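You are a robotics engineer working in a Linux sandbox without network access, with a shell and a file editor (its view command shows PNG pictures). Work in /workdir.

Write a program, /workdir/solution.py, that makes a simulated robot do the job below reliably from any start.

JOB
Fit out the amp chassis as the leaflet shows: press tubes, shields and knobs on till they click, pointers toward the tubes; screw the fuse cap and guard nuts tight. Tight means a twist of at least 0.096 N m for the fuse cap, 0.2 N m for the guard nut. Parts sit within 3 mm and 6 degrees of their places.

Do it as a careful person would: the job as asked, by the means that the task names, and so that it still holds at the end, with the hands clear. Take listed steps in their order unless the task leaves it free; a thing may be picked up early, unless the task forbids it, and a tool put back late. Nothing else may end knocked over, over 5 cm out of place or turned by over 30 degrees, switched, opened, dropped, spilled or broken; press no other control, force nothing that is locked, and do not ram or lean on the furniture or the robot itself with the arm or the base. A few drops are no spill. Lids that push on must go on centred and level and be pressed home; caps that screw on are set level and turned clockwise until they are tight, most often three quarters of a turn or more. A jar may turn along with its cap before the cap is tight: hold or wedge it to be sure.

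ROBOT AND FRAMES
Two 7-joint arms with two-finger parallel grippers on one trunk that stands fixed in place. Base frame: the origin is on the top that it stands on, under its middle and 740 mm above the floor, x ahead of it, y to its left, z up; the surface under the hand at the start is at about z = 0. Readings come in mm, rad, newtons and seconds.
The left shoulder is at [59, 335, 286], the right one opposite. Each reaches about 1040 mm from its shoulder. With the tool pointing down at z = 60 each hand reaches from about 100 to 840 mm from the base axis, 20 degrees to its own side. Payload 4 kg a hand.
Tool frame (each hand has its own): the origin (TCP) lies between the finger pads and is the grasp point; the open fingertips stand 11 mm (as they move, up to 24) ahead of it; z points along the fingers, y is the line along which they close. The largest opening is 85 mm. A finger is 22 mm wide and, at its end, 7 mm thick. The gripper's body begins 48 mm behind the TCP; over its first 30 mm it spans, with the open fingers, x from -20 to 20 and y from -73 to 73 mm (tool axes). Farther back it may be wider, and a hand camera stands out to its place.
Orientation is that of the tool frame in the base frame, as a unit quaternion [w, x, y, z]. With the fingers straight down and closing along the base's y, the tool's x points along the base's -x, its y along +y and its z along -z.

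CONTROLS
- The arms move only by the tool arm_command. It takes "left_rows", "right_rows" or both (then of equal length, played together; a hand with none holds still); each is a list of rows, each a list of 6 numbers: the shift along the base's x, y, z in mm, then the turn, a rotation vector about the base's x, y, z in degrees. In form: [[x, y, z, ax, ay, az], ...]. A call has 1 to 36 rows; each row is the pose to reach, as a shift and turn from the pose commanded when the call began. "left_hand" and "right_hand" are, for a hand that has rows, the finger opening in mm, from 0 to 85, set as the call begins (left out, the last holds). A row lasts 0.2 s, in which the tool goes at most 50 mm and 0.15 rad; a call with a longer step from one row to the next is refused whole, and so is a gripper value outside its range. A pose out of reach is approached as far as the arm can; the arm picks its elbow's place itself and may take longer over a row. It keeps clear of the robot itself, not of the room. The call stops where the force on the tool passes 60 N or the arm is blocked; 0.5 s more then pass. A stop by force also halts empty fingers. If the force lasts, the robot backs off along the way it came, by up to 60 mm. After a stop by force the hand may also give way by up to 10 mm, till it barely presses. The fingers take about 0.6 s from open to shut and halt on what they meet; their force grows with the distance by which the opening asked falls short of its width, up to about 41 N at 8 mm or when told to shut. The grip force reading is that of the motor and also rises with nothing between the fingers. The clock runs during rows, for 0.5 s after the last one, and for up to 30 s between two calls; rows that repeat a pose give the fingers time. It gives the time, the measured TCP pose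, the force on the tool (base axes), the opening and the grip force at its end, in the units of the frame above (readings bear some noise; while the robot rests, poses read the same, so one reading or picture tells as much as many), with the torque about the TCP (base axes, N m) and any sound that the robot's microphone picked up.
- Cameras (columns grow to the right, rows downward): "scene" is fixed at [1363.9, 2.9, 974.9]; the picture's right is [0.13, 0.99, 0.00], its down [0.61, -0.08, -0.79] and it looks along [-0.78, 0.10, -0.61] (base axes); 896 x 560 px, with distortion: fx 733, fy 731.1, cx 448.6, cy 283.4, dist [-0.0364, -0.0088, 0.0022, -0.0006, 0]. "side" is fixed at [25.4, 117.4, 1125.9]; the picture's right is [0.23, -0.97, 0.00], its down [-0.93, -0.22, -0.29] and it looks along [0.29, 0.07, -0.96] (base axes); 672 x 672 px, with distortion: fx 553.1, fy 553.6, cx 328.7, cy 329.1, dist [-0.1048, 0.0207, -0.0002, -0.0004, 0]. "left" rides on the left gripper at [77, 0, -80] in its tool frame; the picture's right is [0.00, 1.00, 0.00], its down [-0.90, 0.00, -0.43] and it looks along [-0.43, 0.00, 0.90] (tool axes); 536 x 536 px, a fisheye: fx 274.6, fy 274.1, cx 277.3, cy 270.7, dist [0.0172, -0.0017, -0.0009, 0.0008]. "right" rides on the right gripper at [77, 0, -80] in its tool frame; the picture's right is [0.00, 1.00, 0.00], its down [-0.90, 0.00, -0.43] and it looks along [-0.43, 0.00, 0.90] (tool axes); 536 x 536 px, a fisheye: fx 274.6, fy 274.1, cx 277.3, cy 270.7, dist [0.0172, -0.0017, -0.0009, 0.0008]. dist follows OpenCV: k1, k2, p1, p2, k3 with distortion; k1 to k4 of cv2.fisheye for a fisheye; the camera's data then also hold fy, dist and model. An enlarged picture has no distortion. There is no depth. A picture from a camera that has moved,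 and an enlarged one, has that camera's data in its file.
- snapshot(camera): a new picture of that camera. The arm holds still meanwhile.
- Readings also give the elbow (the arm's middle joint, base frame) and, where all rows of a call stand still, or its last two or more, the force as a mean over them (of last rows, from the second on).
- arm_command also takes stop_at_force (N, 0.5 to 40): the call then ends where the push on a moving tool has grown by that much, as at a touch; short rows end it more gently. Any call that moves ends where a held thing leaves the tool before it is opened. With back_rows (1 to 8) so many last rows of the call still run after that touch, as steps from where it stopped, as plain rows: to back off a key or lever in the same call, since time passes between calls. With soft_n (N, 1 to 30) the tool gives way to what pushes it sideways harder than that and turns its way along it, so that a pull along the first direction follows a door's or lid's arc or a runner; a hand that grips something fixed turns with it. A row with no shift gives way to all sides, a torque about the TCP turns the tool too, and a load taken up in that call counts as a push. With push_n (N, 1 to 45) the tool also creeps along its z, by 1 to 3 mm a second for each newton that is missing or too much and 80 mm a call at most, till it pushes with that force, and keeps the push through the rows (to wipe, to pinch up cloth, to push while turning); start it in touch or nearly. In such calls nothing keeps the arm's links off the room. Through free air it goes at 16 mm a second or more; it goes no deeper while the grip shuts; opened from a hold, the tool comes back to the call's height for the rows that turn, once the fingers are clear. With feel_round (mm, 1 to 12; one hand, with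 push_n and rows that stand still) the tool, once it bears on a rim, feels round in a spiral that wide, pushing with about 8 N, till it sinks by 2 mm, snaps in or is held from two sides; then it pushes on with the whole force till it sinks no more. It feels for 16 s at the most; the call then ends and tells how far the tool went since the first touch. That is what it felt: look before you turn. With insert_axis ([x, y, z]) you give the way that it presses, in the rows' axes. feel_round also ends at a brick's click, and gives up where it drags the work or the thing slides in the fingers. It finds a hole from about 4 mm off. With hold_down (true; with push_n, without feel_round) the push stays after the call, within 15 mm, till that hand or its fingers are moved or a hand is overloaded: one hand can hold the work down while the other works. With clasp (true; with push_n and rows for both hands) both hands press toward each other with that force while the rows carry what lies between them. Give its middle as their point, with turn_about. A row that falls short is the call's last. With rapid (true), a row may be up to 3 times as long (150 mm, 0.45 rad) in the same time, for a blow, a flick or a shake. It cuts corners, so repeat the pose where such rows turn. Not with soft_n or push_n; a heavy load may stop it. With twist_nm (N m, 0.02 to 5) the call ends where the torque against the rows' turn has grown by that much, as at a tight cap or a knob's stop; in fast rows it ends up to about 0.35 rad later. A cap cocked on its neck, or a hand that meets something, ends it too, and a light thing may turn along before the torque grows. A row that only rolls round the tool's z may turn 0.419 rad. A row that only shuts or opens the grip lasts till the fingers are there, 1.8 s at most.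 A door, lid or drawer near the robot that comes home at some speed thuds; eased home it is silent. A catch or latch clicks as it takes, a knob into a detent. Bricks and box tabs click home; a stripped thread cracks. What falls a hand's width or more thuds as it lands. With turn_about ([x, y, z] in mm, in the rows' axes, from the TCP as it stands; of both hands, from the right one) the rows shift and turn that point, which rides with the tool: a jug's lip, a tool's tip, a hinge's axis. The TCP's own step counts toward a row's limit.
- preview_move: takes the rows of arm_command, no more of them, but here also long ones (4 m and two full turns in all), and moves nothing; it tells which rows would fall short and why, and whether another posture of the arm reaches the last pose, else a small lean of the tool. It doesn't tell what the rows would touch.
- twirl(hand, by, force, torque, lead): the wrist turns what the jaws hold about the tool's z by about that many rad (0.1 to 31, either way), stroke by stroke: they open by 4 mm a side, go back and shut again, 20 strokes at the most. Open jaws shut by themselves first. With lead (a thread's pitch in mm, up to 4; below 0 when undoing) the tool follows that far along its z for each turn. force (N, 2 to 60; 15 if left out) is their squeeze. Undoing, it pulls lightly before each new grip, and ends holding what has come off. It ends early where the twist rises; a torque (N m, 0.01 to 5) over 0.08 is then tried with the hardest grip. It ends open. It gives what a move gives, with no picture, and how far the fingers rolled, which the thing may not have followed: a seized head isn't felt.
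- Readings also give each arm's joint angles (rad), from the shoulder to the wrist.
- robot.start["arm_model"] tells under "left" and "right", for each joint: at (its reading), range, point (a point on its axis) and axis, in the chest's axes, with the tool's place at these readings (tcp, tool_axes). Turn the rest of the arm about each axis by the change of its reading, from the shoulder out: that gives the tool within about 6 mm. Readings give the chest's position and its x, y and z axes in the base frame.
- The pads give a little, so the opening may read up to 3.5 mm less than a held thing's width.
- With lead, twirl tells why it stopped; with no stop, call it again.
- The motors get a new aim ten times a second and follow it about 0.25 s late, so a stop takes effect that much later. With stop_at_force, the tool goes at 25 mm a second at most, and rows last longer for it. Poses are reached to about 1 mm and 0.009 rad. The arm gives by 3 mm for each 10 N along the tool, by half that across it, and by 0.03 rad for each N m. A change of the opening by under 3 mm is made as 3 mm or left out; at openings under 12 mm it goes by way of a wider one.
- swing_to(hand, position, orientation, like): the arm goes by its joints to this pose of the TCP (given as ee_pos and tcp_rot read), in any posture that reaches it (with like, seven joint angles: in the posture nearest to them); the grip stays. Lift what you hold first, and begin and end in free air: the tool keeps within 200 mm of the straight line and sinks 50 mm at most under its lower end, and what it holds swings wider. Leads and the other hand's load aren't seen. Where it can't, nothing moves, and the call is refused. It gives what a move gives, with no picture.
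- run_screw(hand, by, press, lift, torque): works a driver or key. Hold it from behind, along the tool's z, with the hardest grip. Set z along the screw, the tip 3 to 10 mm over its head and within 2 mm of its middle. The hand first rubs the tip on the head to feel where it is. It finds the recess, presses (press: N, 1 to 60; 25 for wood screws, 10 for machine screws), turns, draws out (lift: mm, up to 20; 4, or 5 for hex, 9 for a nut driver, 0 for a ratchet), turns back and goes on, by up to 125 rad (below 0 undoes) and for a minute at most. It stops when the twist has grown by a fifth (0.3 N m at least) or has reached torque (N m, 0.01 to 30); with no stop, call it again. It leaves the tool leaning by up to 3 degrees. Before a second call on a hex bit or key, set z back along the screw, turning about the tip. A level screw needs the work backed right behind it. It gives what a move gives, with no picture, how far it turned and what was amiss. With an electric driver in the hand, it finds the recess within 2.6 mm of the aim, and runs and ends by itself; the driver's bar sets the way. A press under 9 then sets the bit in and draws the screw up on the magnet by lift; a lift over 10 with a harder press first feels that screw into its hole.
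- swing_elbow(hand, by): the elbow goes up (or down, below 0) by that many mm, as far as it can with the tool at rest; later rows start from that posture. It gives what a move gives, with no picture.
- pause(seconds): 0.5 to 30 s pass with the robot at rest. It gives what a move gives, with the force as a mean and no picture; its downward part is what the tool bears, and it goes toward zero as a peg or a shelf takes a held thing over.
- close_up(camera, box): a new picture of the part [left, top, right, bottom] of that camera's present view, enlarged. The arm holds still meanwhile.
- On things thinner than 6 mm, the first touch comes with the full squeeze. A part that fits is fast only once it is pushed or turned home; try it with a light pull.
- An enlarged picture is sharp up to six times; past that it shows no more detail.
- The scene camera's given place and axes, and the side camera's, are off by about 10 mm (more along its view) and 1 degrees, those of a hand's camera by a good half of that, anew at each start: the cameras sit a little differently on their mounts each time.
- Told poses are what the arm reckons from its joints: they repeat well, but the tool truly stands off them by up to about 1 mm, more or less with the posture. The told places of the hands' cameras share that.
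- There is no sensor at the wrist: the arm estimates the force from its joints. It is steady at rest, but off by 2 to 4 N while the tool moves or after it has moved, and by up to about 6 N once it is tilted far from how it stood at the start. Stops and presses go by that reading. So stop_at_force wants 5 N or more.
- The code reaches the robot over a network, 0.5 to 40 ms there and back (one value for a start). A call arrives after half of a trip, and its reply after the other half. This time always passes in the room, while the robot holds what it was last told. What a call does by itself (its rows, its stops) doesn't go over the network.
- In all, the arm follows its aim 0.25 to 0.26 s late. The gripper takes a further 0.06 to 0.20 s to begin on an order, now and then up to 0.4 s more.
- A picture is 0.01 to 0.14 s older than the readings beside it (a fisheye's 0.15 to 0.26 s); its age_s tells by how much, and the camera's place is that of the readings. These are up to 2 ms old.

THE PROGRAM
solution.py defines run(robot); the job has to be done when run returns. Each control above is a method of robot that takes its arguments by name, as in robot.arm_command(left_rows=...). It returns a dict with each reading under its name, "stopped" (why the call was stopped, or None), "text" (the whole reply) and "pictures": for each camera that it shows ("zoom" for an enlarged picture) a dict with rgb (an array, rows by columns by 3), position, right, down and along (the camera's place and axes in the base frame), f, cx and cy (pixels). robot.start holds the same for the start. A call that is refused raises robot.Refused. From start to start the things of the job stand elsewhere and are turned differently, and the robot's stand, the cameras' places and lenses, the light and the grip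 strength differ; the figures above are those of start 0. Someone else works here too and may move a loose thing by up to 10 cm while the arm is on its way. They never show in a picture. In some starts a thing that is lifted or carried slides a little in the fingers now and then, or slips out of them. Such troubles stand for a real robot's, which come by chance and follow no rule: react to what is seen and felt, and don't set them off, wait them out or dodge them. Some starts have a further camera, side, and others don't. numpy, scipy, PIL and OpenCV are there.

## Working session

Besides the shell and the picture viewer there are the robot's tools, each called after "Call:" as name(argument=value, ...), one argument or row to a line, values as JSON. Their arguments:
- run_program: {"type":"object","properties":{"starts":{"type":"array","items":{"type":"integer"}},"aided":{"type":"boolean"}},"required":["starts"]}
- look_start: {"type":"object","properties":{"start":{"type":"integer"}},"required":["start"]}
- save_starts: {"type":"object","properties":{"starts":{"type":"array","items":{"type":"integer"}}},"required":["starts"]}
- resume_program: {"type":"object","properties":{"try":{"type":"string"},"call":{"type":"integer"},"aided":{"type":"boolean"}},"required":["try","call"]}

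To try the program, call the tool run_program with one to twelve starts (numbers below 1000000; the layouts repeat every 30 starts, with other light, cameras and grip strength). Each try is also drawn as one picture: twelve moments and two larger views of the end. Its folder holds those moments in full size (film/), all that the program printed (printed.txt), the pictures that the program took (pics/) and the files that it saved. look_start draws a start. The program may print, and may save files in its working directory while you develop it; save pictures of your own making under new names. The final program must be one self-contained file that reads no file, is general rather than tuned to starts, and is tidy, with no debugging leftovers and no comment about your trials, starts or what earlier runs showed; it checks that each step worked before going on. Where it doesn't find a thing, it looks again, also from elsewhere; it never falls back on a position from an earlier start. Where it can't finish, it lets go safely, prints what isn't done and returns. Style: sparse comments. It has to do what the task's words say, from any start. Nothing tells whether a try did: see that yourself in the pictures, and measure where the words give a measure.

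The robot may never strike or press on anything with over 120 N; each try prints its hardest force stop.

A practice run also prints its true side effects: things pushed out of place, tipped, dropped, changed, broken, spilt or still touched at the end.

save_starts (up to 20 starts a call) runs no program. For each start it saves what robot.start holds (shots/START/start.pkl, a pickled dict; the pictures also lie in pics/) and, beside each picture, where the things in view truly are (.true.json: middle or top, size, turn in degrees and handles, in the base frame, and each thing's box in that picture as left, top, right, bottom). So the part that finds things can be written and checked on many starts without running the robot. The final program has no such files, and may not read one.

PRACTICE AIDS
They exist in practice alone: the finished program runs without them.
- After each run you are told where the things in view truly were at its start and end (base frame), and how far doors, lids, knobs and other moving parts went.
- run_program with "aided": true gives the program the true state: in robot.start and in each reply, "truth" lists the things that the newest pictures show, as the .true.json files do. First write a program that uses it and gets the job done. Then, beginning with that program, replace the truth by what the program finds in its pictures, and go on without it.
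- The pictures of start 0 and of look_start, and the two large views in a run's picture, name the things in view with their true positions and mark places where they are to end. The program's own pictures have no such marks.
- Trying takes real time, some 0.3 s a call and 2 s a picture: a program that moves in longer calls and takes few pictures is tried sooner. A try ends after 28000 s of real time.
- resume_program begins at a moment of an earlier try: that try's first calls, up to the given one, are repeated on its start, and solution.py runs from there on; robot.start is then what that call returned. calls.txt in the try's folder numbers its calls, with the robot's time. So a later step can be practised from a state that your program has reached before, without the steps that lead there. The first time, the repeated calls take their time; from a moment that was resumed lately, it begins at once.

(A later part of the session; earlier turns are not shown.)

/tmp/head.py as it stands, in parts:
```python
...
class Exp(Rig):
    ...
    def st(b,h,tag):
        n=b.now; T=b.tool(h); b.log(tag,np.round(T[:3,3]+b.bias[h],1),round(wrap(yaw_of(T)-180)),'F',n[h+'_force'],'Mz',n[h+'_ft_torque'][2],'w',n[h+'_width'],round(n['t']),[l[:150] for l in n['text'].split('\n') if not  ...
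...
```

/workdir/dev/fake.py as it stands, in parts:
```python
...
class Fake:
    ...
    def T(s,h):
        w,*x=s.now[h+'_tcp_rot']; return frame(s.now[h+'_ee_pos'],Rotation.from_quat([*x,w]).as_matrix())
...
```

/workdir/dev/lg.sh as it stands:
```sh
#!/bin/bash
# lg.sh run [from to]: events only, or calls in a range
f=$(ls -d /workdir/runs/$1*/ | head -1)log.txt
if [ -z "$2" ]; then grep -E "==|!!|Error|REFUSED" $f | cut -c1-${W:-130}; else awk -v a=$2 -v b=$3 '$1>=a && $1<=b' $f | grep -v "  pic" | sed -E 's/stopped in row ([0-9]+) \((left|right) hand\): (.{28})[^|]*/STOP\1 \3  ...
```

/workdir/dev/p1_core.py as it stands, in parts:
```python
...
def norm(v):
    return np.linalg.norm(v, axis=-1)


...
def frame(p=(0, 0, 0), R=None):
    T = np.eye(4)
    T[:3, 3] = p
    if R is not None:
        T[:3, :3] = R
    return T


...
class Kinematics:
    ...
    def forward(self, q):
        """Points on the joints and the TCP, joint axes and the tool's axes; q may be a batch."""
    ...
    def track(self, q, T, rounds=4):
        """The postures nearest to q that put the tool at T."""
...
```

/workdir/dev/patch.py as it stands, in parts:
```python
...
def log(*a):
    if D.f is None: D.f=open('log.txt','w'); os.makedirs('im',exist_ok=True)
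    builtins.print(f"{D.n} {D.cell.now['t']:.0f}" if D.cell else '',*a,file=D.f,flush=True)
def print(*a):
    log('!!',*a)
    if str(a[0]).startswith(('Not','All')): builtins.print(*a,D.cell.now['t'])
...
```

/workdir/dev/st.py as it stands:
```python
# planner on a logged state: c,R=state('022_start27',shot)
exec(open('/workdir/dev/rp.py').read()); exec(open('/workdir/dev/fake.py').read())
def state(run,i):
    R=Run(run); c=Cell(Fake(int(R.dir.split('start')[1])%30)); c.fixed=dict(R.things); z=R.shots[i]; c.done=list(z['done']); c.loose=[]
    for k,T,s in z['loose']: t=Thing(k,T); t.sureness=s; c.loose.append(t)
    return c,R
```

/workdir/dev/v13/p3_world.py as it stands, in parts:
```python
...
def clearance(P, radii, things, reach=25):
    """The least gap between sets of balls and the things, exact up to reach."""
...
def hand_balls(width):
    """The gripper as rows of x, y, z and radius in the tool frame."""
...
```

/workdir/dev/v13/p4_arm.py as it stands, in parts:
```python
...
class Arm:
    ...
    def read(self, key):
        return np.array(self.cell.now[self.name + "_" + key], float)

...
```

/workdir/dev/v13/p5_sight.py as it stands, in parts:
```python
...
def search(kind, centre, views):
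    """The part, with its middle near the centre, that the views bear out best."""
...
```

```bash
cd /workdir; for r in runs/025_*; do echo == $r; grep -h '!!' $r/log.txt | cut -c1-90 | head -30 | tr '\n' ';'; echo; done
```

```text
== runs/025_start600
150 359 !! the power tube slipped out of the fingers;289 676 !! the guard slipped out of the fingers;351 831 !! the fingers missed the guard nut;380 911 !! the guard nut slipped out of the fingers;1101 2702 !! All parts are fitted.;
== runs/025_start601
998 2322 !! All parts are fitted.;
== runs/025_start602
663 1610 !! the fingers missed the shield;685 1674 !! the fingers missed the shield;713 1747 !! the fingers missed the shield;749 1844 !! the shield had to be moved;784 1931 !! the fingers missed the shield;813 2011 !! the fingers missed the shield;845 2096 !! the fingers missed the shield;873 2163 !! the fingers missed the shield;902 2243 !! the fingers missed the shield;931 2322 !! the fingers missed the shield;960 2402 !! the fingers missed the shield;989 2486 !! the fingers missed the shield;1018 2566 !! the fingers missed the shield;1052 2653 !! there is no way to take the next part;1056 2670 !! Not done: shield, fuse, fuse cap, knob, knob, knob;
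== runs/025_start603
659 1630 !! the shield is not where it was;974 2345 !! the knob points the wrong way;1085 2561 !! All parts are fitted.;
== runs/025_start604
328 765 !! the fingers missed the guard nut;360 836 !! the guard nut slipped out of the fingers;1112 2672 !! All parts are fitted.;
== runs/025_start605
897 2137 !! the fingers missed the knob;1009 2406 !! All parts are fitted.;
== runs/025_start606
525 1285 !! the preamp tube does not give way;583 1419 !! the preamp tube does not give way;1054 2466 !! the knob slipped out of the fingers;1145 2659 !! the knob does not click;1177 2726 !! the fingers missed the knob;1207 2798 !! the knob had to be moved;1242 2883 !! the fingers missed the knob;1273 2964 !! the fingers missed the knob;1316 3067 !! the fingers missed the knob;1351 3150 !! the knob had to be moved;1382 3224 !! the fingers missed the knob;1461 3418 !! Not done: knob;
== runs/025_start607
881 2100 !! All parts are fitted.;
== runs/025_start608
831 2078 !! the fuse cap slipped out of the fingers;1074 2683 !! All parts are fitted.;
== runs/025_start609
945 2200 !! All parts are fitted.;
== runs/025_start610
95 213 !! the power tube is not where it was;1025 2369 !! All parts are fitted.;
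== runs/025_start618
467 1182 !! the preamp tube is not where it was;1065 2596 !! the fingers missed the knob;1099 2688 !! the fingers missed the knob;1144 2798 !! the fingers missed the knob;1182 2898 !! the knob had to be moved;1226 3004 !! the fingers missed the knob;1266 3115 !! the fingers missed the knob;1306 3228 !! the fingers missed the knob;1350 3363 !! the knob had to be moved;1397 3503 !! Not done: knob;
```

```bash
cd /workdir; python3 dev/ev2.py 025_start602 shield 3000; python3 dev/ev2.py 025_start606 knob 3000;  python3 dev/ev2.py 025_start618 knob 3000
```

```text
## start602 @[36 451 15] t90 err[-1 0 -0] dt-0 s0.56; 583:pick L s52 w32 tilt38; lean0; @[20. 522. 15] t90 err[-1. 2. -0] dt0 s0.63; 629:pick L s38 w32 tilt52; lean0; @[183 302 15] t90 err[-0 1 -0] dt0 s0.56; 656:pick L s180 w62 tilt53; !663 fingers missed ; @[182 302 15] t90 err[-1 1 -0] dt0 s0.62; 679:pick L s180 w62 tilt53; !685 fingers missed ; @[182 301 15] t90 err[-1 0 -0] dt0 s0.59; 705:pick L s180 w62 tilt53; !713 fingers missed ; @; 734:PUSH; !749  had to be moved; @[181 296 15] t90 err[-0 0 -0] dt-0 s0.60; 776:pick L s180 w62 tilt53; !784 fingers missed ; @; 806:pick L s180 w62 tilt53; !813 fingers missed ; @; 835:pick L s180 w62 tilt53; !845 fingers missed ; @; nopush; 865:pick L s180 w62 tilt53; !873 fingers missed ; @; 895:pick L s180 w62 tilt53; !902 fingers missed ; @; 924:pick L s180 w62 tilt53; !931 fingers missed ; @; 953:pick L s180 w62 tilt53; !960 fingers missed ; @; nopush; 982:pick L s180 w62 tilt53; !989 fingers missed ; @; 1011:pick L s180 w62 tilt53; !1018 fingers missed ; @[181 297. 15] t90 err[-0 1. -0] dt0 s0.58; none; @[181 296 15] t90 err[-0 0 -0] dt0 s0.58; nopush; !1052 there is no way to take next part; !1056 Not done: , fuse, fuse cap, knob, knob
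## start606 @[327 -345 18] t0 s0.59; 937:pick R s0 w11 tilt0; lean0; @[230 -353 18] t0 s0.56; 982:pick L s0 w11 tilt0; lean0; @[180 -355 10] t0 err[0 0 -0] dt0 dyaw0 s0.62; 1024:pick R s52 w32 tilt52; lean20; put; @[346 -441 18] t0 err[-0 -0 -0] dt0 dyaw-0 s0.58; 1045:pick R s0 w11 tilt0; !1054  slipped out of fingers; @[371 -338 20] t159 err[0 2 1] dt-20 dyaw1 s0.32; norel; 1079:PUSH; @[227 -157 71.] t3 s0.42; 1105:pick L s0 w23 tilt3; lean0; !1145  does not click; @[271 -11 64] t125 s0.40; 1169:pick R s125 w32 tilt0; !1177 fingers missed ; @; 1197:PUSH; !1207  had to be moved; @[264 -39 65] t123 s0.27; 1233:pick R s132 w32 tilt8; !1242 fingers missed ; @[375 -314 21] t70 err[-0 -1 7] dt-86 dyaw-28 s0.25; 1266:pick R s23 w23 tilt48; !1273 fingers missed ; @[262 -44. 68] t90 s0.21; 1304:pick L s66 w23 tilt24; !1316 fingers missed ; @[377. -312 15] t161 err[1. 0 1] dt4 dyaw-5 s0.31; 1345:PUSH; !1351  had to be moved; @[346 -314 9] t125 err[0 0 -1] dt3 dyaw-9 s0.33; 1374:pick R s109 w33 tilt16; !1382 fingers missed ; @[347. -314 9] t125 err[1. 0 -1] dt3 dyaw-9 s0.32; 1411:pick R s109 w33 tilt16; lean125; put; @[365 -425 17] t125 err[-0 0 -0] dt-0 dyaw-13 s0.43; 1447:pick R s125 w33 tilt0; lean125; put; !1461 Not done: 
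## start618 @[176 -231 18] t0 s0.57; 917:pick L s0 w11 tilt0; lean1; @[302 -183 18] t0 s0.53; 969:pick R s0 w11 tilt0; lean0; @None; @; @; @[258 -157 12] t90 err[0 -1 -0] dt-0 dyaw89 s0.35; 1052:pick L s98 w32 tilt8; !1065 fingers missed ; @[261 -156 10] t90 err[3 -0 -2] dt0 dyaw-81 s0.24; 1089:pick L s106 w32 tilt16; !1099 fingers missed ; @[261 -156. 10] t90 err[3 -0. -2] dt0 dyaw-82 s0.25; 1130:pick L s98 w32 tilt8; !1144 fingers missed ; @[262 -156 10] t90 err[4 -0 -2] dt0 dyaw-81 s0.26; 1172:PUSH; !1182  had to be moved; @[273 -157 13.] t90 err[-0 -1 0.] dt0 dyaw-88 s0.35; 1216:pick R s98 w31 tilt8; !1226 fingers missed ; @[273 -157 13] t90 err[-0 -1 0] dt-0 dyaw-88 s0.39; 1258:pick R s98 w31 tilt8; !1266 fingers missed ; @; 1298:pick R s98 w31 tilt8; !1306 fingers missed ; @; 1338:PUSH; !1350  had to be moved; @[268 -157 10.] t90 err[-0 -1 -0.] dt0 dyaw88 s0.33; norel; 1381:PUSH; !1397 Not done: 
```

```bash
cd /workdir; W=200 dev/lg.sh 025_start602 656 664; W=200 dev/lg.sh 025_start602 734 750;  W=200 dev/lg.sh 025_start602 776 785; grep -h "pic.*pick" runs/025_start602/log.txt | tail -12 | head -3; cat dev/rp.py
```

```text
656 1593 == closer shield [182.2 301.3 15.9] -> [183.1 302.1 15.9] t90.0 err[-0.9 1.1 -0.1] dt0.0 s0.56
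656 1593 == relocate shield
656 1593 == pick left slant180 w62 open76 tilt53 cost5.7 hold [ 0. 31.3 14.5]
657 1597 l pick grip [215.9 264.4 116.1] d [-0. 0.4 0.1] F [-2.2 0.6 -0.8] Mz-0.10 w76.4 
658 1598 swing l relocate pick [217.1 263.3 175.7] d [ 0.1 -0.2 -0. ] F [-3.5 0.4 -0.8] Mz-0.01 w76.4 
659 1605 swing l relocate pick [184.4 361.2 61.2] d [-0.2 -0. -0. ] F [-3.5 -1.2 0. ] Mz0.48 w76.4 
661 1605 l relocate pick [183.7 349.4 52.4] d [-0.4 -0. 0.3] F [-3. 0. -1.] Mz0.45 w76.4 
662 1608 l relocate pick [183.8 331.1 38. ] d [ 0.5 17.4 13.3] F [-2.8 -0.3 -0.8] Mz0.28 w76.4 
663 1610 l let_go let_go [184.4 378.2 74.7] d [-0.5 -0.4 0. ] F [-2.2 -1.2 -0.3] Mz0.42 w76.4 
663 1610 !! the fingers missed the shield
663 1610 == install shield (-16, 165)
663 1610 == check [274.3 70.4]
664 1620 swing l inspect look [254.8 242.2 244.7] d [0. 0.3 0.2] F [-2. 0.8 -1.5] Mz-0.04 w76.4 
734 1800 == closer shield [182.8 301.8 15.9] -> [182.9 301.9 15.9] t90.0 err[-1.1 0.9 -0.1] dt0.0 s0.58
734 1800 == push shield ('right', array([188.6, 293.8, 59.6]), array([ 0.7, 30. , -0. ]), np.True_)
735 1804 swing l push make_way [219. 293.4 230. ] d [-0.2 -0.1 0.1] F [-3.1 1.1 0.2] Mz-0.02 w76.4 
736 1807 swing l push make_way [548.1 285.6 344.9] d [ 0. 0.1 -0.4] F [-1.3 0.1 -1.1] Mz-0.04 w76.4 
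737 1811 swing l push make_way [444.4 811.5 503.9] d [ 0.1 0.3 -0.3] F [-1.2 2.1 1.1] Mz-0.46 w76.4 
738 1815 swing l push make_way [131.9 687.4 402.9] d [ 0.4 -0.3 -0.1] F [-3.1 1.1 0.3] Mz-0.03 w76.4 
739 1816 r push grip [ 132. -687.4 402.9] d [-0. -0.1 -0. ] F [-0.8 1.4 0.9] Mz-0.03 w0.0 
740 1819 swing r install push [ 472.1 -630.5 415.7] d [-0.1 0.4 0.2] F [-0.4 -0.4 2.9] Mz0.12 w0.0 
741 1822 swing r install push [ 697.7 -271.9 462.7] d [ 0.4 0.4 -0.2] F [ 0. -0.4 3. ] Mz0.19 w0.0 
742 1824 swing r install push [586.2 194.1 533.9] d [-0.4 -0.3 0.1] F [-1.3 1.3 0.9] Mz-0.04 w0.0 
743 1827 swing r install push [157.5 474.7 614.2] d [-0.7 0.1 0.2] F [-0.7 3. -0.4] Mz0.14 w0.0 
744 1832 swing r install push [537.9 314.5 258.2] d [-0.4 -0. -0.7] F [-2.6 2.1 -0.4] Mz-0.18 w0.0 
745 1835 swing r install push [202.8 293.6 117.4] d [-0.3 0.1 -0.5] F [ 0.2 -0.5 0.2] Mz0.14 w0.0 
746 1836 r install push [199. 294. 103.7] d [-0.5 0.5 0.4] F [ 0.6 -0.5 0.8] Mz-0.11 w0.0 
747 1840 r install push [188.5 294. 54.4] d [-0.1 0.2 0.7] F [0.5 1. 2.6] Mz0.21 w0.0 
748 1842 r install push [188.3 324.6 60.6] d [-0.9 0.8 6.9] F [-1. -0.6 7.5] Mz0.02 w0.0 
749 1844 r install push [204.9 323.4 115.2] d [ 2. -0.9 -3.6] F [-1.6 1.2 1.6] Mz0.05 w0.0 
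749 1844 !! the shield had to be moved
749 1844 == install shield (-16, 165)
749 1844 == check [274.3 70.4]
750 1848 swing r look make_way [732. -64.9 563.2] d [-0.6 -0.3 0.1] F [-0.5 2.4 -0.9] Mz-0.22 w0.0 
776 1914 == closer shield [182.8 317.3 15.9] -> [181.2 296.3 15.9] t90.0 err[-0.8 0.3 -0.1] dt-0.0 s0.60
776 1914 == relocate shield
776 1914 == pick left slant180 w62 open68 tilt53 cost24.2 hold [ 4. 31.3 14.5]
777 1917 l pick grip [190. 245. 229.5] d [-0.4 0.3 -0.4] F [-1.8 0.9 1.6] Mz-0.25 w68.5 
778 1921 swing l relocate pick [492.3 365.2 158.8] d [-0.4 0.4 -0.3] F [-0.2 -0.1 1.6] Mz-0.04 w68.5 
779 1925 swing l relocate pick [181.5 359. 98. ] d [-0.6 -0. -0.2] F [-2.7 1. -0.5] Mz0.21 w68.5 
780 1926 swing l relocate pick [181. 358.2 58.1] d [-0.1 0.4 -0. ] F [-3.3 -0.6 -1.3] Mz0.57 w68.5 
782 1927 l relocate pick [180.5 346. 49.1] d [-0.4 -0.1 0.1] F [-3.3 -0.1 -0.5] Mz0.36 w68.5 
783 1929 l relocate pick [180.9 332.3 38.2] d [-0. 21.9 16.6] F [-2.4 1. -0.7] Mz0.33 w68.5 
784 1931 l let_go let_go [180.3 380. 75.3] d [-0.2 0.1 0.6] F [-2.1 -0.4 -0.9] Mz0.17 w68.5 
784 1931 !! the fingers missed the shield
784 1931 == install shield (-16, 165)
784 1931 == check [274.3 70.4]
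785 1935 swing l inspect look [274.2 284.3 236.1] d [ 0. 0.6 -0.3] F [-2.4 0.8 0.6] Mz0.04 w68.5 
660 1605    pic 123 pick
682 1669    pic 132 pick
710 1743    pic 143 pick
# offline replay of dev runs: R=Run('015_start1'); R.view(i)
import os,sys,glob,pickle; os.environ['OPENBLAS_NUM_THREADS']='1'; sys.path.insert(0,'/workdir/dev')
for _p in ('p1_core','p2_cam','p3_world','p5_sight','p4_arm','p6_plan','p7_job'): exec(compile(open(f'/workdir/dev/{_p}.py').read(),_p,'exec'))
np.set_printoptions(precision=1,suppress=True,linewidth=170)
def use(net):
    global weights
    P=pickle.load(open('/workdir/'+net,'rb')); q=float(os.environ.get('Q',0))
    for i in range(0,len(P),2)if q else (): w=P[i]; st=max(w.std()/q*(.25 if w.size<3000 else 1),abs(w).max()/127); P[i]=np.round(w/st)*st
    W=[(P[2*i].reshape(k*k,-1,n).astype('f4'),P[2*i+1].astype('f4')) for i,(_,k,n) in enumerate(NETWORK)]
    weights=lambda:W
use(os.environ.get('NET','net3.pkl'))
class Run:
    def __init__(s,name):
        s.dir=sorted(glob.glob(f'/workdir/runs/{name}'))[0]; s.__dict__.update(pickle.load(open(s.dir+'/shots.pkl','rb')))
        s.things={k:Thing(k,T) for k,T in s.fixed.items() if k!='unseen'}
    def rgb(s,i): return cv2.imread(f'{s.dir}/im/{i}.jpg')[...,::-1]
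    def view(s,i):
        z=s.shots[i]; tool=shifted(z['tool'],s.shift[z['hand']]); m=s.mount[z['hand']]
        return View(s.rgb(i),z['f'],z['c']+.5,tool,m,apply(inv(tool@m),z['target'])[2],z['w'])
    def tagged(s,*tags): return [i for i,z in enumerate(s.shots) if z['tag'] in tags]
    def draw(s,i,things=(),col=(0,255,0),im=None,k=1):
        z=s.shots[i]; C=shifted(z['tool'],s.shift[z['hand']])@s.mount[z['hand']]
        if im is None: im=cv2.resize(s.rgb(i)[...,::-1],None,fx=k,fy=k,interpolation=cv2.INTER_CUBIC if k>=1 else cv2.INTER_AREA); cv2.putText(im,f"{i} {z['tag']}",(3,14),0,.5,(0,255,255),1)
        for t in things:
            for _,P in PIECES.get(t.kind,[]):
                X=apply(inv(C)@t.pose,P); X=X[X[:,2]>20]
                if len(X)>2: cv2.polylines(im,[cv2.convexHull(np.int32(((X[:,:2]/X[:,2:]*z['f']+z['c']+.5)*k-.5).clip(-9e3,9e3)*16))],True,col,1,cv2.LINE_AA,4)
        return im
def grid(ims,n=4,path='/workdir/view/a.png'):
    ims=list(ims); ims+=[ims[0]*0]*(-len(ims)%n); cv2.imwrite(path,np.vstack([np.hstack(ims[i:i+n]) for i in range(0,len(ims),n)]))
```

View /workdir/runs/025_start602/film.png

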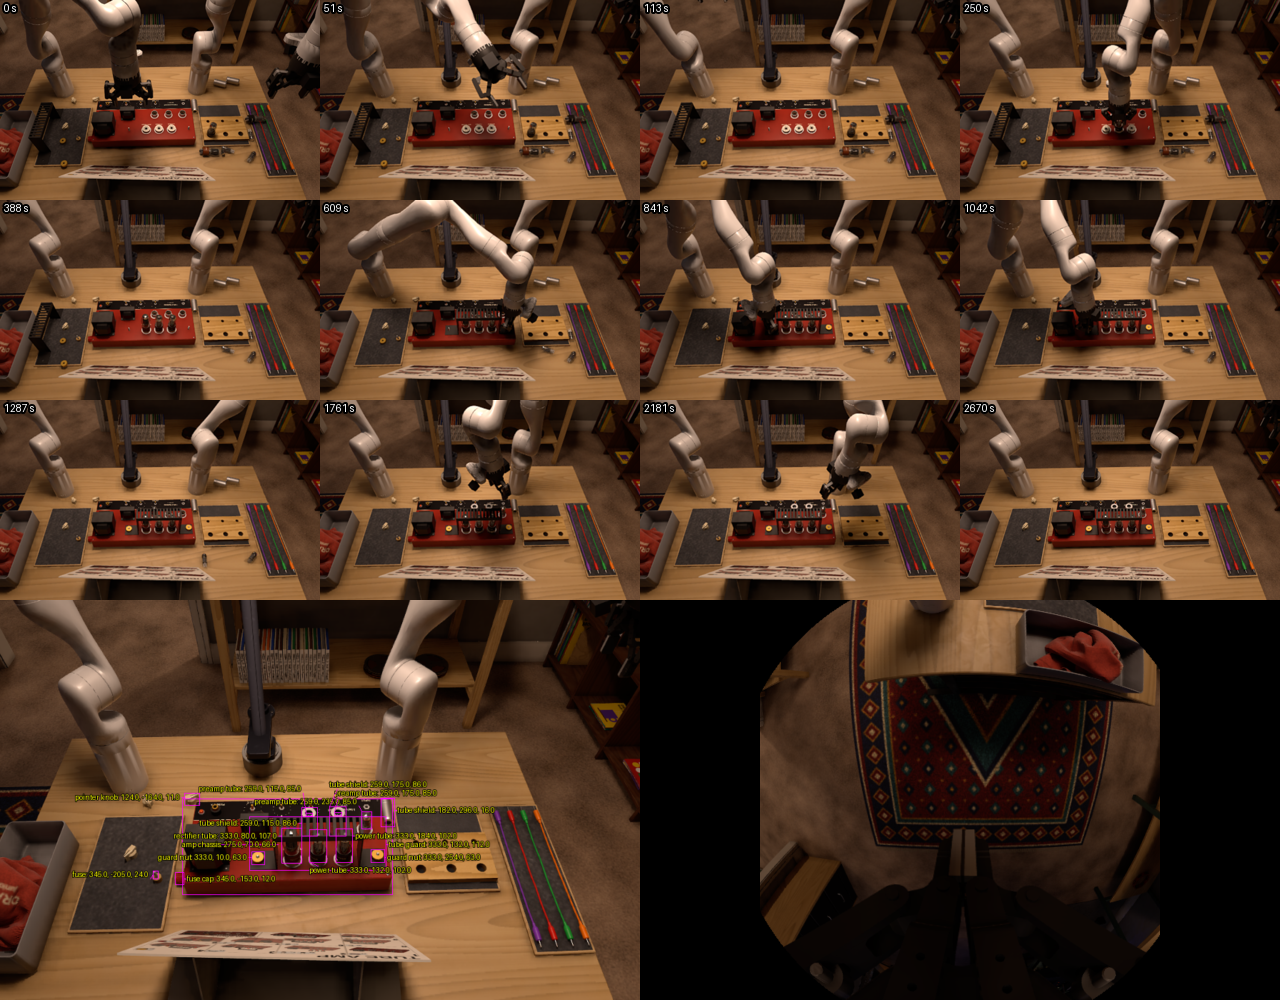

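```bash
cd /workdir; ls runs/025_start602; sed -n 655,668p runs/025_start602/calls.txt | cut -c1-400; grep -c . runs/025_start602/calls.txt; grep -v "^ *[0-9]*[.:]* *\(swing\|close\|arm\)" runs/025_start602/calls.txt | head -5 | cut -c1-200
```

```text
calls.txt
film
film.png
im
log.txt
pics
printed.txt
shots.pkl
solution.py
655 1593.4 s swing_to
656 1593.5 s close_up
657 1596.7 s arm_command
658 1598.2 s swing_to
659 1604.6 s swing_to
660 1604.6 s close_up
661 1605.4 s arm_command
662 1607.8 s arm_command
663 1609.5 s arm_command
664 1620.3 s swing_to
665 1620.3 s close_up
666 1625.0 s swing_to
667 1625.0 s close_up
668 1628.7 s swing_to
1056
1 3.4 s swing_to
2 6.6 s swing_to
3 12.3 s swing_to
4 19.3 s swing_to
5 21.2 s swing_to
```

```bash
cd /workdir; cat > /tmp/short.py <<'E'
import glob,re,sys
import numpy as np
for f in sorted(glob.glob('/workdir/runs/02[2-9]*/log.txt')):
    for l in open(f):
        m=re.search(r' d \[([^\]]*)\]',l)
        if m and 'stopped' not in l and 'sink' not in l and 'press' not in l and 'feel' not in l and 'insert' not in l:
            d=np.array(m[1].split(),float)
            if np.linalg.norm(d)>7: print(f.split('/')[-2],re.sub(' +',' ',l.strip())[:150])
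E
python3 /tmp/short.py | awk '{k=$1; c[k]++; if (c[k]<=3) print}' | head -60
```

```text
022_start24 581 1465 arm_c l relocate pick [ 92.3 419.1 32.5] d [ 0.8 1.8 -60.1] F [ 1.2 2.9 -6.2] Mz-0.26 w62.4 | [ 78.6 413.2 25.8] t90.1 err[-0.4 -0.8 -0.2] dt
022_start27 919 2263 arm_c l make_room push [ 150.5 -326.3 42.3] d [ 3.7 0.1 11.9] F [-0.6 0.2 -0.6] Mz0.21 w0.0
022_start28 754 1822 arm_c r pick [-86.5 216.2 937.1] d [38.9 13.7 -4.2] F [-3.2 0.2 -0.8] Mz-0.37 w46.0
023_start300 672 1773 arm_c l make_room push [ 360.7 -179.1 36.6] d [ -0.2 -14.7 1.1] F [ 2. -24.3 3.8] Mz0.32 w0.0
023_start300 673 1774 arm_c l make_room push [ 334.5 -165.9 83.4] d [ 2.1 15.3 -6.1] F [-1.9 1. 0.3] Mz-0.22 w0.0
023_start302 1325 3374 arm_c r relocate pick [62. 52.5 36.7] d [ -0.2 -0.1 -62.2] F [ 0.5 -0.1 -0.9] Mz0.01 w32.0 | [55.9 43. 20.6] t124.9
023_start306 382 956 arm_c r pick grip [ 426.4 -276.8 85.5] d [-2.8 -6.9 0.5] F [ -4.5 -15. 4.4] Mz0.11 w24.7
023_start306 406 1010 arm_c r carry_out recover [ 385.1 -148.5 563.2] d [ -0.6 -1.6 -14.1] F [-0.8 -0.3 -1.8] Mz-0.31 w24.5 | [ 383.5 -141.2 542.5] t178.2 err[-1.5
023_start306 407 1011 arm_c r carry_out recover [ 384.9 -148.6 566. ] d [ -0.2 -0.1 -27.2] F [-1. -0.5 -1.5] Mz-0.21 w24.5 | [ 383.2 -141.3 545.3] t178.3 err[-1.8 
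023_start57 1160 2916 arm_c l relocate pick [-254.8 22.7 842.4] d [-48.1 82.6 -18.9] F [-1.5 -3.4 -0.7] Mz-0.05 w33.6
023_start57 1434 3586 arm_c l make_room push [ 148.8 -323.2 39.4] d [2.5 0.3 8. ] F [-0.6 -1.6 -0.6] Mz-0.04 w0.0
024_start402 173 426 swing l practise drop [ 311.1 -100.3 116.8] d [-4. -9.6 3. ] F [ -1.3 -16.1 9.7] Mz-0.33 w12.2 | [336.5 -92.4 106. ] t62.2
024_start402 174 429 arm_c l practise drop [ 310.9 -100.4 116.9] d [-4.2 -9.7 3.1] F [ 0.6 -0.2 3. ] Mz0.02 w50.0
024_start403 1171 2959 arm_c l look make_way [ 32.3 -85.8 794.3] d [ 50.5 -16.7 1. ] F [ 2.5 -3.4 0.8] Mz0.06 w12.0
024_start404 169 407 swing r practise drop [ 388.1 -330. 47.8] d [1.8 0.5 7.8] F [-1.2 0. 23.3] Mz-0.04 w12.5 | [ 367.3 -311.9 38.9] t67.1
024_start404 170 411 arm_c r practise drop [ 389. -329.5 48.1] d [2.7 1. 8.1] F [-0.9 -0.1 3.3] Mz-0.09 w49.9
024_start87 693 1771 arm_c l make_room push [ 318.1 -192.2 83.4] d [ 6.6 -3.7 2.9] F [ 6.5 -10.7 3.9] Mz0.04 w0.0
025_start601 743 1762 arm_c r let_go let_go [240.9 94.2 123.3] d [-2.8 -5.5 -4.3] F [-1.2 -0.7 -1.3] Mz0.20 w40.3 heard: pop
025_start602 662 1608 arm_c l relocate pick [183.8 331.1 38. ] d [ 0.5 17.4 13.3] F [-2.8 -0.3 -0.8] Mz0.28 w76.4
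025_start602 684 1672 arm_c l relocate pick [183.3 331.7 37.9] d [ 0.4 18.1 13.2] F [-2.8 0.2 -0.4] Mz0.48 w76.4
025_start602 712 1745 arm_c l relocate pick [182.8 332.6 39.2] d [-0. 22.6 16.9] F [-2. -0.7 -0.3] Mz0.25 w76.4
```

```bash
cd /workdir; grep -ho "heard:.*" runs/02[2-5]*/log.txt | cut -c1-30 | sed 's/ |.*//; s/ cpu.*//; s/ \[.*//' | sort | uniq -c | sort -rn | head; grep -H "pop" runs/0[12]*/log.txt | sed 's/  */ /g' | cut -c1-190; W=200 dev/lg.sh 025_start601 722 748
```

```text
    261 heard: snap
     39 heard: snap  
      5 heard: thud stopped (right han
      4 heard: thud  
      2 heard: pop  
      2 heard: pop
      1 heard: snap stopped in row 4 (
      1 heard: snap stopped in row 3 (
      1 heard: snap stopped in row 2 (
runs/020_start200/log.txt:187 386 arm_c r run knob_test [ 266. -117.5 104.4] d [ 0.7 -0.1 -0.1] F [1.3 0. 0.3] Mz-0.15 w12.5 heard: pop 
runs/020_start202/log.txt:174 375 arm_c r run knob_test [ 253.2 -143. 106.3] d [-0.5 -0.2 -0.2] F [ 3.2 -2.2 -2.2] Mz-0.26 w12.3 heard: pop 
runs/020_start204/log.txt:211 483 arm_c r run knob_test [174.2 203.3 110.9] d [0.3 0.3 0.4] F [ 0.2 -0.7 0. ] Mz0.00 w12.4 heard: pop 
runs/020_start205/log.txt:198 416 arm_c l run knob_test [247.5 120.9 104.1] d [-0.5 0.4 -0.4] F [0.4 1.2 1. ] Mz0.02 w12.5 heard: pop 
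runs/020_start208/log.txt:219 442 arm_c r run knob_test [252.7 -19.1 106.8] d [-0.2 -0.7 0.3] F [ 0.4 -4.3 1. ] Mz0.21 w12.2 heard: pop 
runs/020_start215/log.txt:197 427 arm_c l run knob_test [251.9 64.1 104.7] d [ 0.5 -1. 0.2] F [ 4.5 0.2 -0.3] Mz0.02 w12.3 heard: pop 
runs/020_start218/log.txt:172 396 arm_c l run knob_test [247. 69.2 106.9] d [ 0.4 -0.9 0.4] F [-2.7 -3.6 2.3] Mz-0.04 w12.3 heard: pop 
runs/022_start19/log.txt:765 1922 arm_c r let_go let_go [192.4 86.4 124.3] d [-1.8 -5.7 -3.5] F [ 1.6 -2. -0.7] Mz0.16 w40.4 heard: pop 
runs/025_start601/log.txt:743 1762 arm_c r let_go let_go [240.9 94.2 123.3] d [-2.8 -5.5 -4.3] F [-1.2 -0.7 -1.3] Mz0.20 w40.3 heard: pop 
runs/025_start603/log.txt:1001 2408 arm_c l install pick [245.4 -53.7 156. ] d [0.2 0.3 0.8] F [ 1.4 0.8 -1.3] Mz0.05 w22.9 heard: pop | [248.4 -53.7 139.6] t0.4 
runs/025_start606/log.txt:1117 2620 arm_c l install pick [ 224.9 -156.6 157.9] d [-0. -0.3 0.7] F [-2.2 -1. -0.9] Mz-0.21 w23.3 heard: pop | [ 227.6 -157.7 142.2] t3.4 
722 1709 swing r install pick [208.1 257.2 82. ] d [-0.4 0.3 -0.3] F [ 2.5 1.2 -2.2] Mz-0.01 w45.5 
724 1710 r install pick [200.8 259.4 69.5] d [-0.5 0.1 0.2] F [ 2.9 1.8 -2.1] Mz0.05 w45.5 
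725 1713 r install pick [179.9 266.8 29.8] d [-0. 0.4 -0.5] F [ 2.3 0.4 -1.3] Mz-0.11 w45.5 
726 1714 r pick grip [180. 266.8 30. ] d [ 0.1 0.4 -0.3] F [ 2.4 0.5 -0.8] Mz-0.11 w31.7 
727 1718 r install pick [180. 266.3 100.9] d [ 0.1 -0.1 0.6] F [ 3.2 0.6 -2.6] Mz-0.05 w31.7 | [165.8 271. 86.8] t90.0 err[ 0.8 -1. -0.2] dt0.0 
728 1720 swing r insert bring [234.6 167.4 96.8] d [-0.3 0.3 0.1] F [ 0.3 0.2 -1.3] Mz-0.09 w31.7 | [223.8 168.4 79.3] t72.2 err[-0.2 -0.6 0.3] dt0.2 
729 1722 swing r insert bring [236.3 214.8 279.6] d [ 0.1 0. -0.5] F [-0.7 -0.5 -2.9] Mz-0.11 w31.7 | [225.5 215.8 262.1] t72.0 err[ 0.5 -1.2 0.1] dt0.0 
730 1726 swing r insert bring [296.4 87.9 236.3] d [ 0.5 -0.5 0.1] F [-3.9 -0.4 -1.6] Mz0.33 w31.7 | [310. 84.2 221.3] t0.0 err[ 0. -0.8 -0.7] dt0.0 
731 1728 swing r insert bring [295.8 88.4 175.7] d [-0.1 0. -0.5] F [-3.3 -1.4 -1. ] Mz0.42 w31.7 | [309.4 84.7 160.7] t0.1 err[-0.6 -0.3 -0.3] dt0.1 
733 1734 r insert sink [295.7 88.4 116.5] d [-0.2 0. 17.3] F [-2.6 -0.4 -1. ] Mz0.19 w31.7 STOP28 the force on the tool change | [309.3 84.7 101.5] t0.2 err[-0.7 -0.3 -0.5] dt-0.8 
734 1735 r insert sink [295.6 88.6 116.5] d [-0.3 0.2 17.3] F [-2.8 -2. -1.3] Mz0.39 w31.7 STOP3 the force on the tool change | [309.2 84.9 101.5] t0.2 err[-0.8 -1.1 -0.5] dt-0.8 
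735 1753 r install insert [294.4 86.4 100.9] d [ -1.2 -2.2 -15.6] F [ 3.7 10.3 7.2] Mz0.38 w31.7 | [308.3 83.1 86.1] t2.7 err[-0.7 -0.9 -0.9] dt0.7 
735 1753 TEXT ["right joints allow a turn about the tool's z of: [3.491, -2.793]", 'the right tool went since the first touch: [-1.2, -1.7, -0.2]']
736 1754 r insert sink [294.4 86.4 100.9] d [0. 0. 1.7] F [3.5 9.8 9. ] Mz0.43 w31.7 | [308.3 83.1 86.1] t2.7 err[-0.7 -0.9 -0.9] dt0.7 
737 1755 r install press [294.2 86.4 100.8] d [-0.2 0. 3.8] F [ 2.5 8.5 14.7] Mz0.44 w31.7 | [308.2 83.1 86.1] t3.0 err[-0.8 -0.9 -0.9] dt-0.0 
738 1756 r install press [294.2 86.5 100.4] d [-0.2 0.1 5.6] F [ 1.4 6.5 18.5] Mz0.38 w31.7 | [308.3 83.1 85.8] t3.0 err[-0.7 -0.9 -1.2] dt-0.0 
739 1756 r install press [293.9 86.7 100. ] d [-0.5 0.3 7.4] F [ 0.6 5.7 21.3] Mz0.39 w31.7 | [308. 83.3 85.4] t3.1 err[ 0. -0.7 -0.6] dt0.1 
740 1757 r install press [294.3 87.2 98.4] d [-0.1 0.8 8. ] F [ 0.4 6.9 23.6] Mz0.62 w31.7 heard: snap | [308.4 83.7 83.8] t2.7 err[-0.6 -0.3 -2.2] dt0.7 
741 1758 r install press [294.4 87.2 98.5] d [0. 0.8 0.1] F [2.8 9.8 8.4] Mz0.66 w31.7 | [308.4 83.8 83.8] t2.4 err[-0.6 -0.2 -2.2] dt1.4 
741 1758 == release lean2 tilt61
742 1760 r let_go grip [294.5 87.5 98.4] d [0.1 1.1 0. ] F [-2.5 -1.1 -0.3] Mz0.36 w40.3 
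743 1762 r let_go let_go [240.9 94.2 123.3] d [-2.8 -5.5 -4.3] F [-1.2 -0.7 -1.3] Mz0.20 w40.3 heard: pop 
744 1762 == install fuse (-72, -160)
745 1763 swing r inspect look [250.9 109.2 145. ] d [ 0.3 0.6 -0.4] F [-2.8 -1. -2. ] Mz0.30 w40.3 
746 1766 swing r inspect look [357.1 -55.5 299.4] d [-0.1 -0.2 0.3] F [-2.1 -2.1 -1.4] Mz0.44 w40.3 
747 1768 swing r inspect look [ 511.4 -243.3 285.5] d [0.3 0.2 0.6] F [-3.2 -2.2 0.1] Mz0.44 w40.3 
748 1771 swing r inspect look [ 391.7 -345.5 136. ] d [ 0. -0.2 0.4] F [-0.3 -0.9 0. ] Mz0.03 w40.3 
```

```bash
cd /workdir/dev; cat > /tmp/a3.py <<'E'
exec(open('/workdir/dev/st.py').read())
np.set_printoptions(precision=2)
c,R=state('025_start602',123); z=R.shots[123]; T,w,q=z['arms'][0]; arm=c.arms[0]
print(q,arm.kin.low,arm.kin.high)
for by in (0,15,38,60):
    P=T@frame((0,0,by)); q,ok=arm.kin.track(q,P); J=arm.kin.forward(q)[0]
    print(by,P[:3,3],q,ok,'d',norm(J[5]-arm.kin.shoulder),'elbow',J[3],'wrist',J[5],'col',clearance((hand_balls(76)[:,:3]@P[:3,:3].T+P[:3,3])[None],hand_balls(76)[:,3],[arm.column],60))
print(T)
E
python3 /tmp/a3.py; cat fake.py | head -40
```

```text
[-0.79  0.89  0.46  2.34 -0.66  1.07 -2.76] [-3.05 -2.2  -3.05  0.03 -3.05 -2.04 -3.05] [3.05 2.2  3.05 2.59 3.05 2.04 3.05]
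0 [184.36 361.15  61.21] [-0.8   0.89  0.46  2.34 -0.66  1.07 -2.76] True d 306.9935045701776 elbow [286.07 569.53 547.66] wrist [189.87 605.94 250.53] col [23.45]
15 [184.09 349.29  52.04] [-0.8   0.92  0.43  2.37 -0.7   1.02 -2.73] True d 297.4816427799686 elbow [291.36 574.55 538.22] wrist [189.6  594.07 241.36] col [16.09]
38 [183.67 331.1   37.97] [-0.8   0.97  0.39  2.41 -0.77  0.94 -2.67] True d 283.8186814174363 elbow [299.31 583.22 521.71] wrist [189.18 575.87 227.3 ] col [7.39]
60 [183.27 313.7   24.52] [-0.8   1.02  0.34  2.45 -0.86  0.87 -2.61] True d 271.9301236138893 elbow [306.51 592.54 503.41] wrist [188.79 558.47 213.85] col [3.04]
[[ -0.01  -1.    -0.02 184.36]
 [ -0.61   0.02  -0.79 361.15]
 [  0.79  -0.    -0.61  61.21]
 [  0.     0.     0.     1.  ]]
# kinematic stand-in robot for dry runs
import pickle,json,sys,time
class Fake:
    class Refused(Exception): pass
    def __init__(s,n):
        from truth import truth
        s.start=pickle.load(open(f'/workdir/shots/{n}/start.pkl','rb')); s.start['truth']=truth(n); s.now={k:v for k,v in s.start.items() if k!='pictures'}
        s.kin={h:Kinematics(s.start['arm_model'][h],vec(*s.start['chest position'])) for h in HANDS}; s.n=0
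    def setq(s,h,q):
        P,_,R=s.kin[h].forward(q); *x,w=Rotation.from_matrix(R).as_quat()
        s.now.update({h+'_joint angles':q,h+'_ee_pos':P[7],h+'_tcp_rot':[w,*x]})
    def T(s,h):
        w,*x=s.now[h+'_tcp_rot']; return frame(s.now[h+'_ee_pos'],Rotation.from_quat([*x,w]).as_matrix())
    def reply(s,dt): s.now['t']+=dt; s.n+=1; return dict(s.now,stopped=None,text='')
    def swing_to(s,hand,position,orientation,like):
        d=np.abs(np.array(like)-s.now[hand+'_joint angles']).max(); s.setq(hand,np.array(like)); return s.reply(d/.35+.7)
    def arm_command(s,**k):
        for h in HANDS:
            if h+'_hand' in k: s.now[h+'_width']=k[h+'_hand']
            if h+'_rows' in k:
                T=s.T(h); q=np.array(s.now[h+'_joint angles']); n=len(k[h+'_rows'])
                for r in k[h+'_rows']: q=s.kin[h].track(q,frame(T[:3,3]+r[:3],turn(np.radians(r[3:]))@T[:3,:3]))[0]
                s.setq(h,q)
        return s.reply(.5+.2*n)
    def close_up(s,camera,box):
        C=s.T(camera)@MOUNT
        return dict(s.reply(0),pictures={'zoom':dict(rgb=np.zeros((536,536,3),'u1'),position=C[:3,3],right=C[:3,0],down=C[:3,1],along=C[:3,2],f=440,cx=268,cy=268)})
```

```bash
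cd /workdir; grep -E "== (check|checked|survey)" runs/025_start606/log.txt | cut -c1-100 | head -12; W=210 dev/lg.sh 025_start606 505 527 | grep -v "swing"; W=210 dev/lg.sh 025_start606 565 585 | grep -v swing
```

```text
83 166 == survey [325.8 -79.8] 0.05012008737439473 [array([-0.2,  1.2, -0. ]), array([0., 0., 0.])] 
525 1285 == check [325.8 -79.8]
534 1305 == checked [325.8 -79.8]
583 1419 == check [325.8 -79.8]
594 1442 == checked [325.8 -79.8]
611 1488 == check [325.8 -79.8]
620 1510 == checked [325.8 -79.8]
1062 2482 == check [325.8 -79.8]
1070 2499 == checked [325.8 -79.8]
1084 2537 == check [325.8 -79.8]
1096 2566 == checked [325.8 -79.8]
1145 2659 == check [325.8 -79.8]
505 1227 l let_go let_go [526. 257.7 89.3] d [ 0.3 0.2 -0.2] F [-2.5 0.6 -0.3] Mz-0.06 w29.2 
506 1227 == relocated True
506 1227 == install preamp tube (-16, 45)
513 1240 == closer preamp tube [324.5 143.3 10.4] -> [323.8 143.3 10.4] t90.0 err[0.8 0.3 0.4] dt-1.0 s0.64
513 1240 == relocate preamp tube
513 1240 == relocated False
513 1240 == push preamp tube ('right', array([274. , 150.8, 32.2]), array([143. , 0.1, -0. ]), np.False_)
517 1259 r push grip [ 132.1 -687.2 403. ] d [0.1 0.1 0. ] F [-0.2 1.1 0.4] Mz-0.36 w0.0 
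522 1275 r make_room push [263.1 161.2 74.1] d [ 0. -0.2 -0.4] F [-0.5 1. 1.5] Mz-0.18 w0.0 
523 1279 r make_room push [273.9 150.8 31.9] d [-0. -0. -0.2] F [0.6 3.8 2.5] Mz-0.36 w0.0 
524 1283 r make_room push [344.6 152.8 36.8] d [-72.3 1.9 4.7] F [1.1 2.8 1.7] Mz-0.35 w0.0 STOP19 the force on the tool change 
525 1285 r make_room push [326.9 167. 93.7] d [-0.9 0.2 0.5] F [1.9 0.7 1.1] Mz-0.25 w0.0 
525 1285 !! the preamp tube does not give way
525 1285 == install preamp tube (-16, 45)
525 1285 == check [325.8 -79.8]
565 1373 l let_go grip [293. -39. 98.] d [ 0.2 0.5 -0.6] F [-3.4 2.3 2.8] Mz-0.43 w29.2 
566 1375 l let_go let_go [242.9 -53.1 129.1] d [0.3 0. 0.6] F [-0.8 2.9 0.1] Mz-0.48 w29.2 
567 1375 == install preamp tube (-16, 105)
575 1394 == closer preamp tube [394.4 145.3 10.4] -> [380.6 141.6 10.4] t90.0 err[1.6 0.6 0.4] dt-1.0 s0.54
575 1394 == relocate preamp tube
575 1394 == relocated False
575 1394 == push preamp tube ('left', array([336.7, 150.6, 31.7]), array([77.9, 3.2, 0. ]), np.False_)
576 1398 l push grip [395.3 155.6 121.9] d [-0.2 -0. -0.1] F [-1.5 -0.5 1. ] Mz0.02 w0.0 
580 1411 l make_room push [336.4 162. 75.2] d [ 0.1 0.5 -0.2] F [-1.7 0.2 0.4] Mz0.00 w0.0 
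581 1415 l make_room push [336.3 150.6 31.3] d [-0.4 -0.1 -0.4] F [-2. 0.6 0. ] Mz-0.02 w0.0 
582 1418 l make_room push [371.1 152.1 32.9] d [-43.6 -1.8 1.2] F [-4. -0.6 -0.5] Mz0.03 w0.0 STOP11 the force on the tool change 
583 1419 l make_room push [367.2 166.1 90.2] d [-1.1 -0.2 -1. ] F [-1.8 -1.2 -1. ] Mz0.03 w0.0 
583 1419 !! the preamp tube does not give way
583 1419 == install preamp tube (-16, 105)
583 1419 == check [325.8 -79.8]
```

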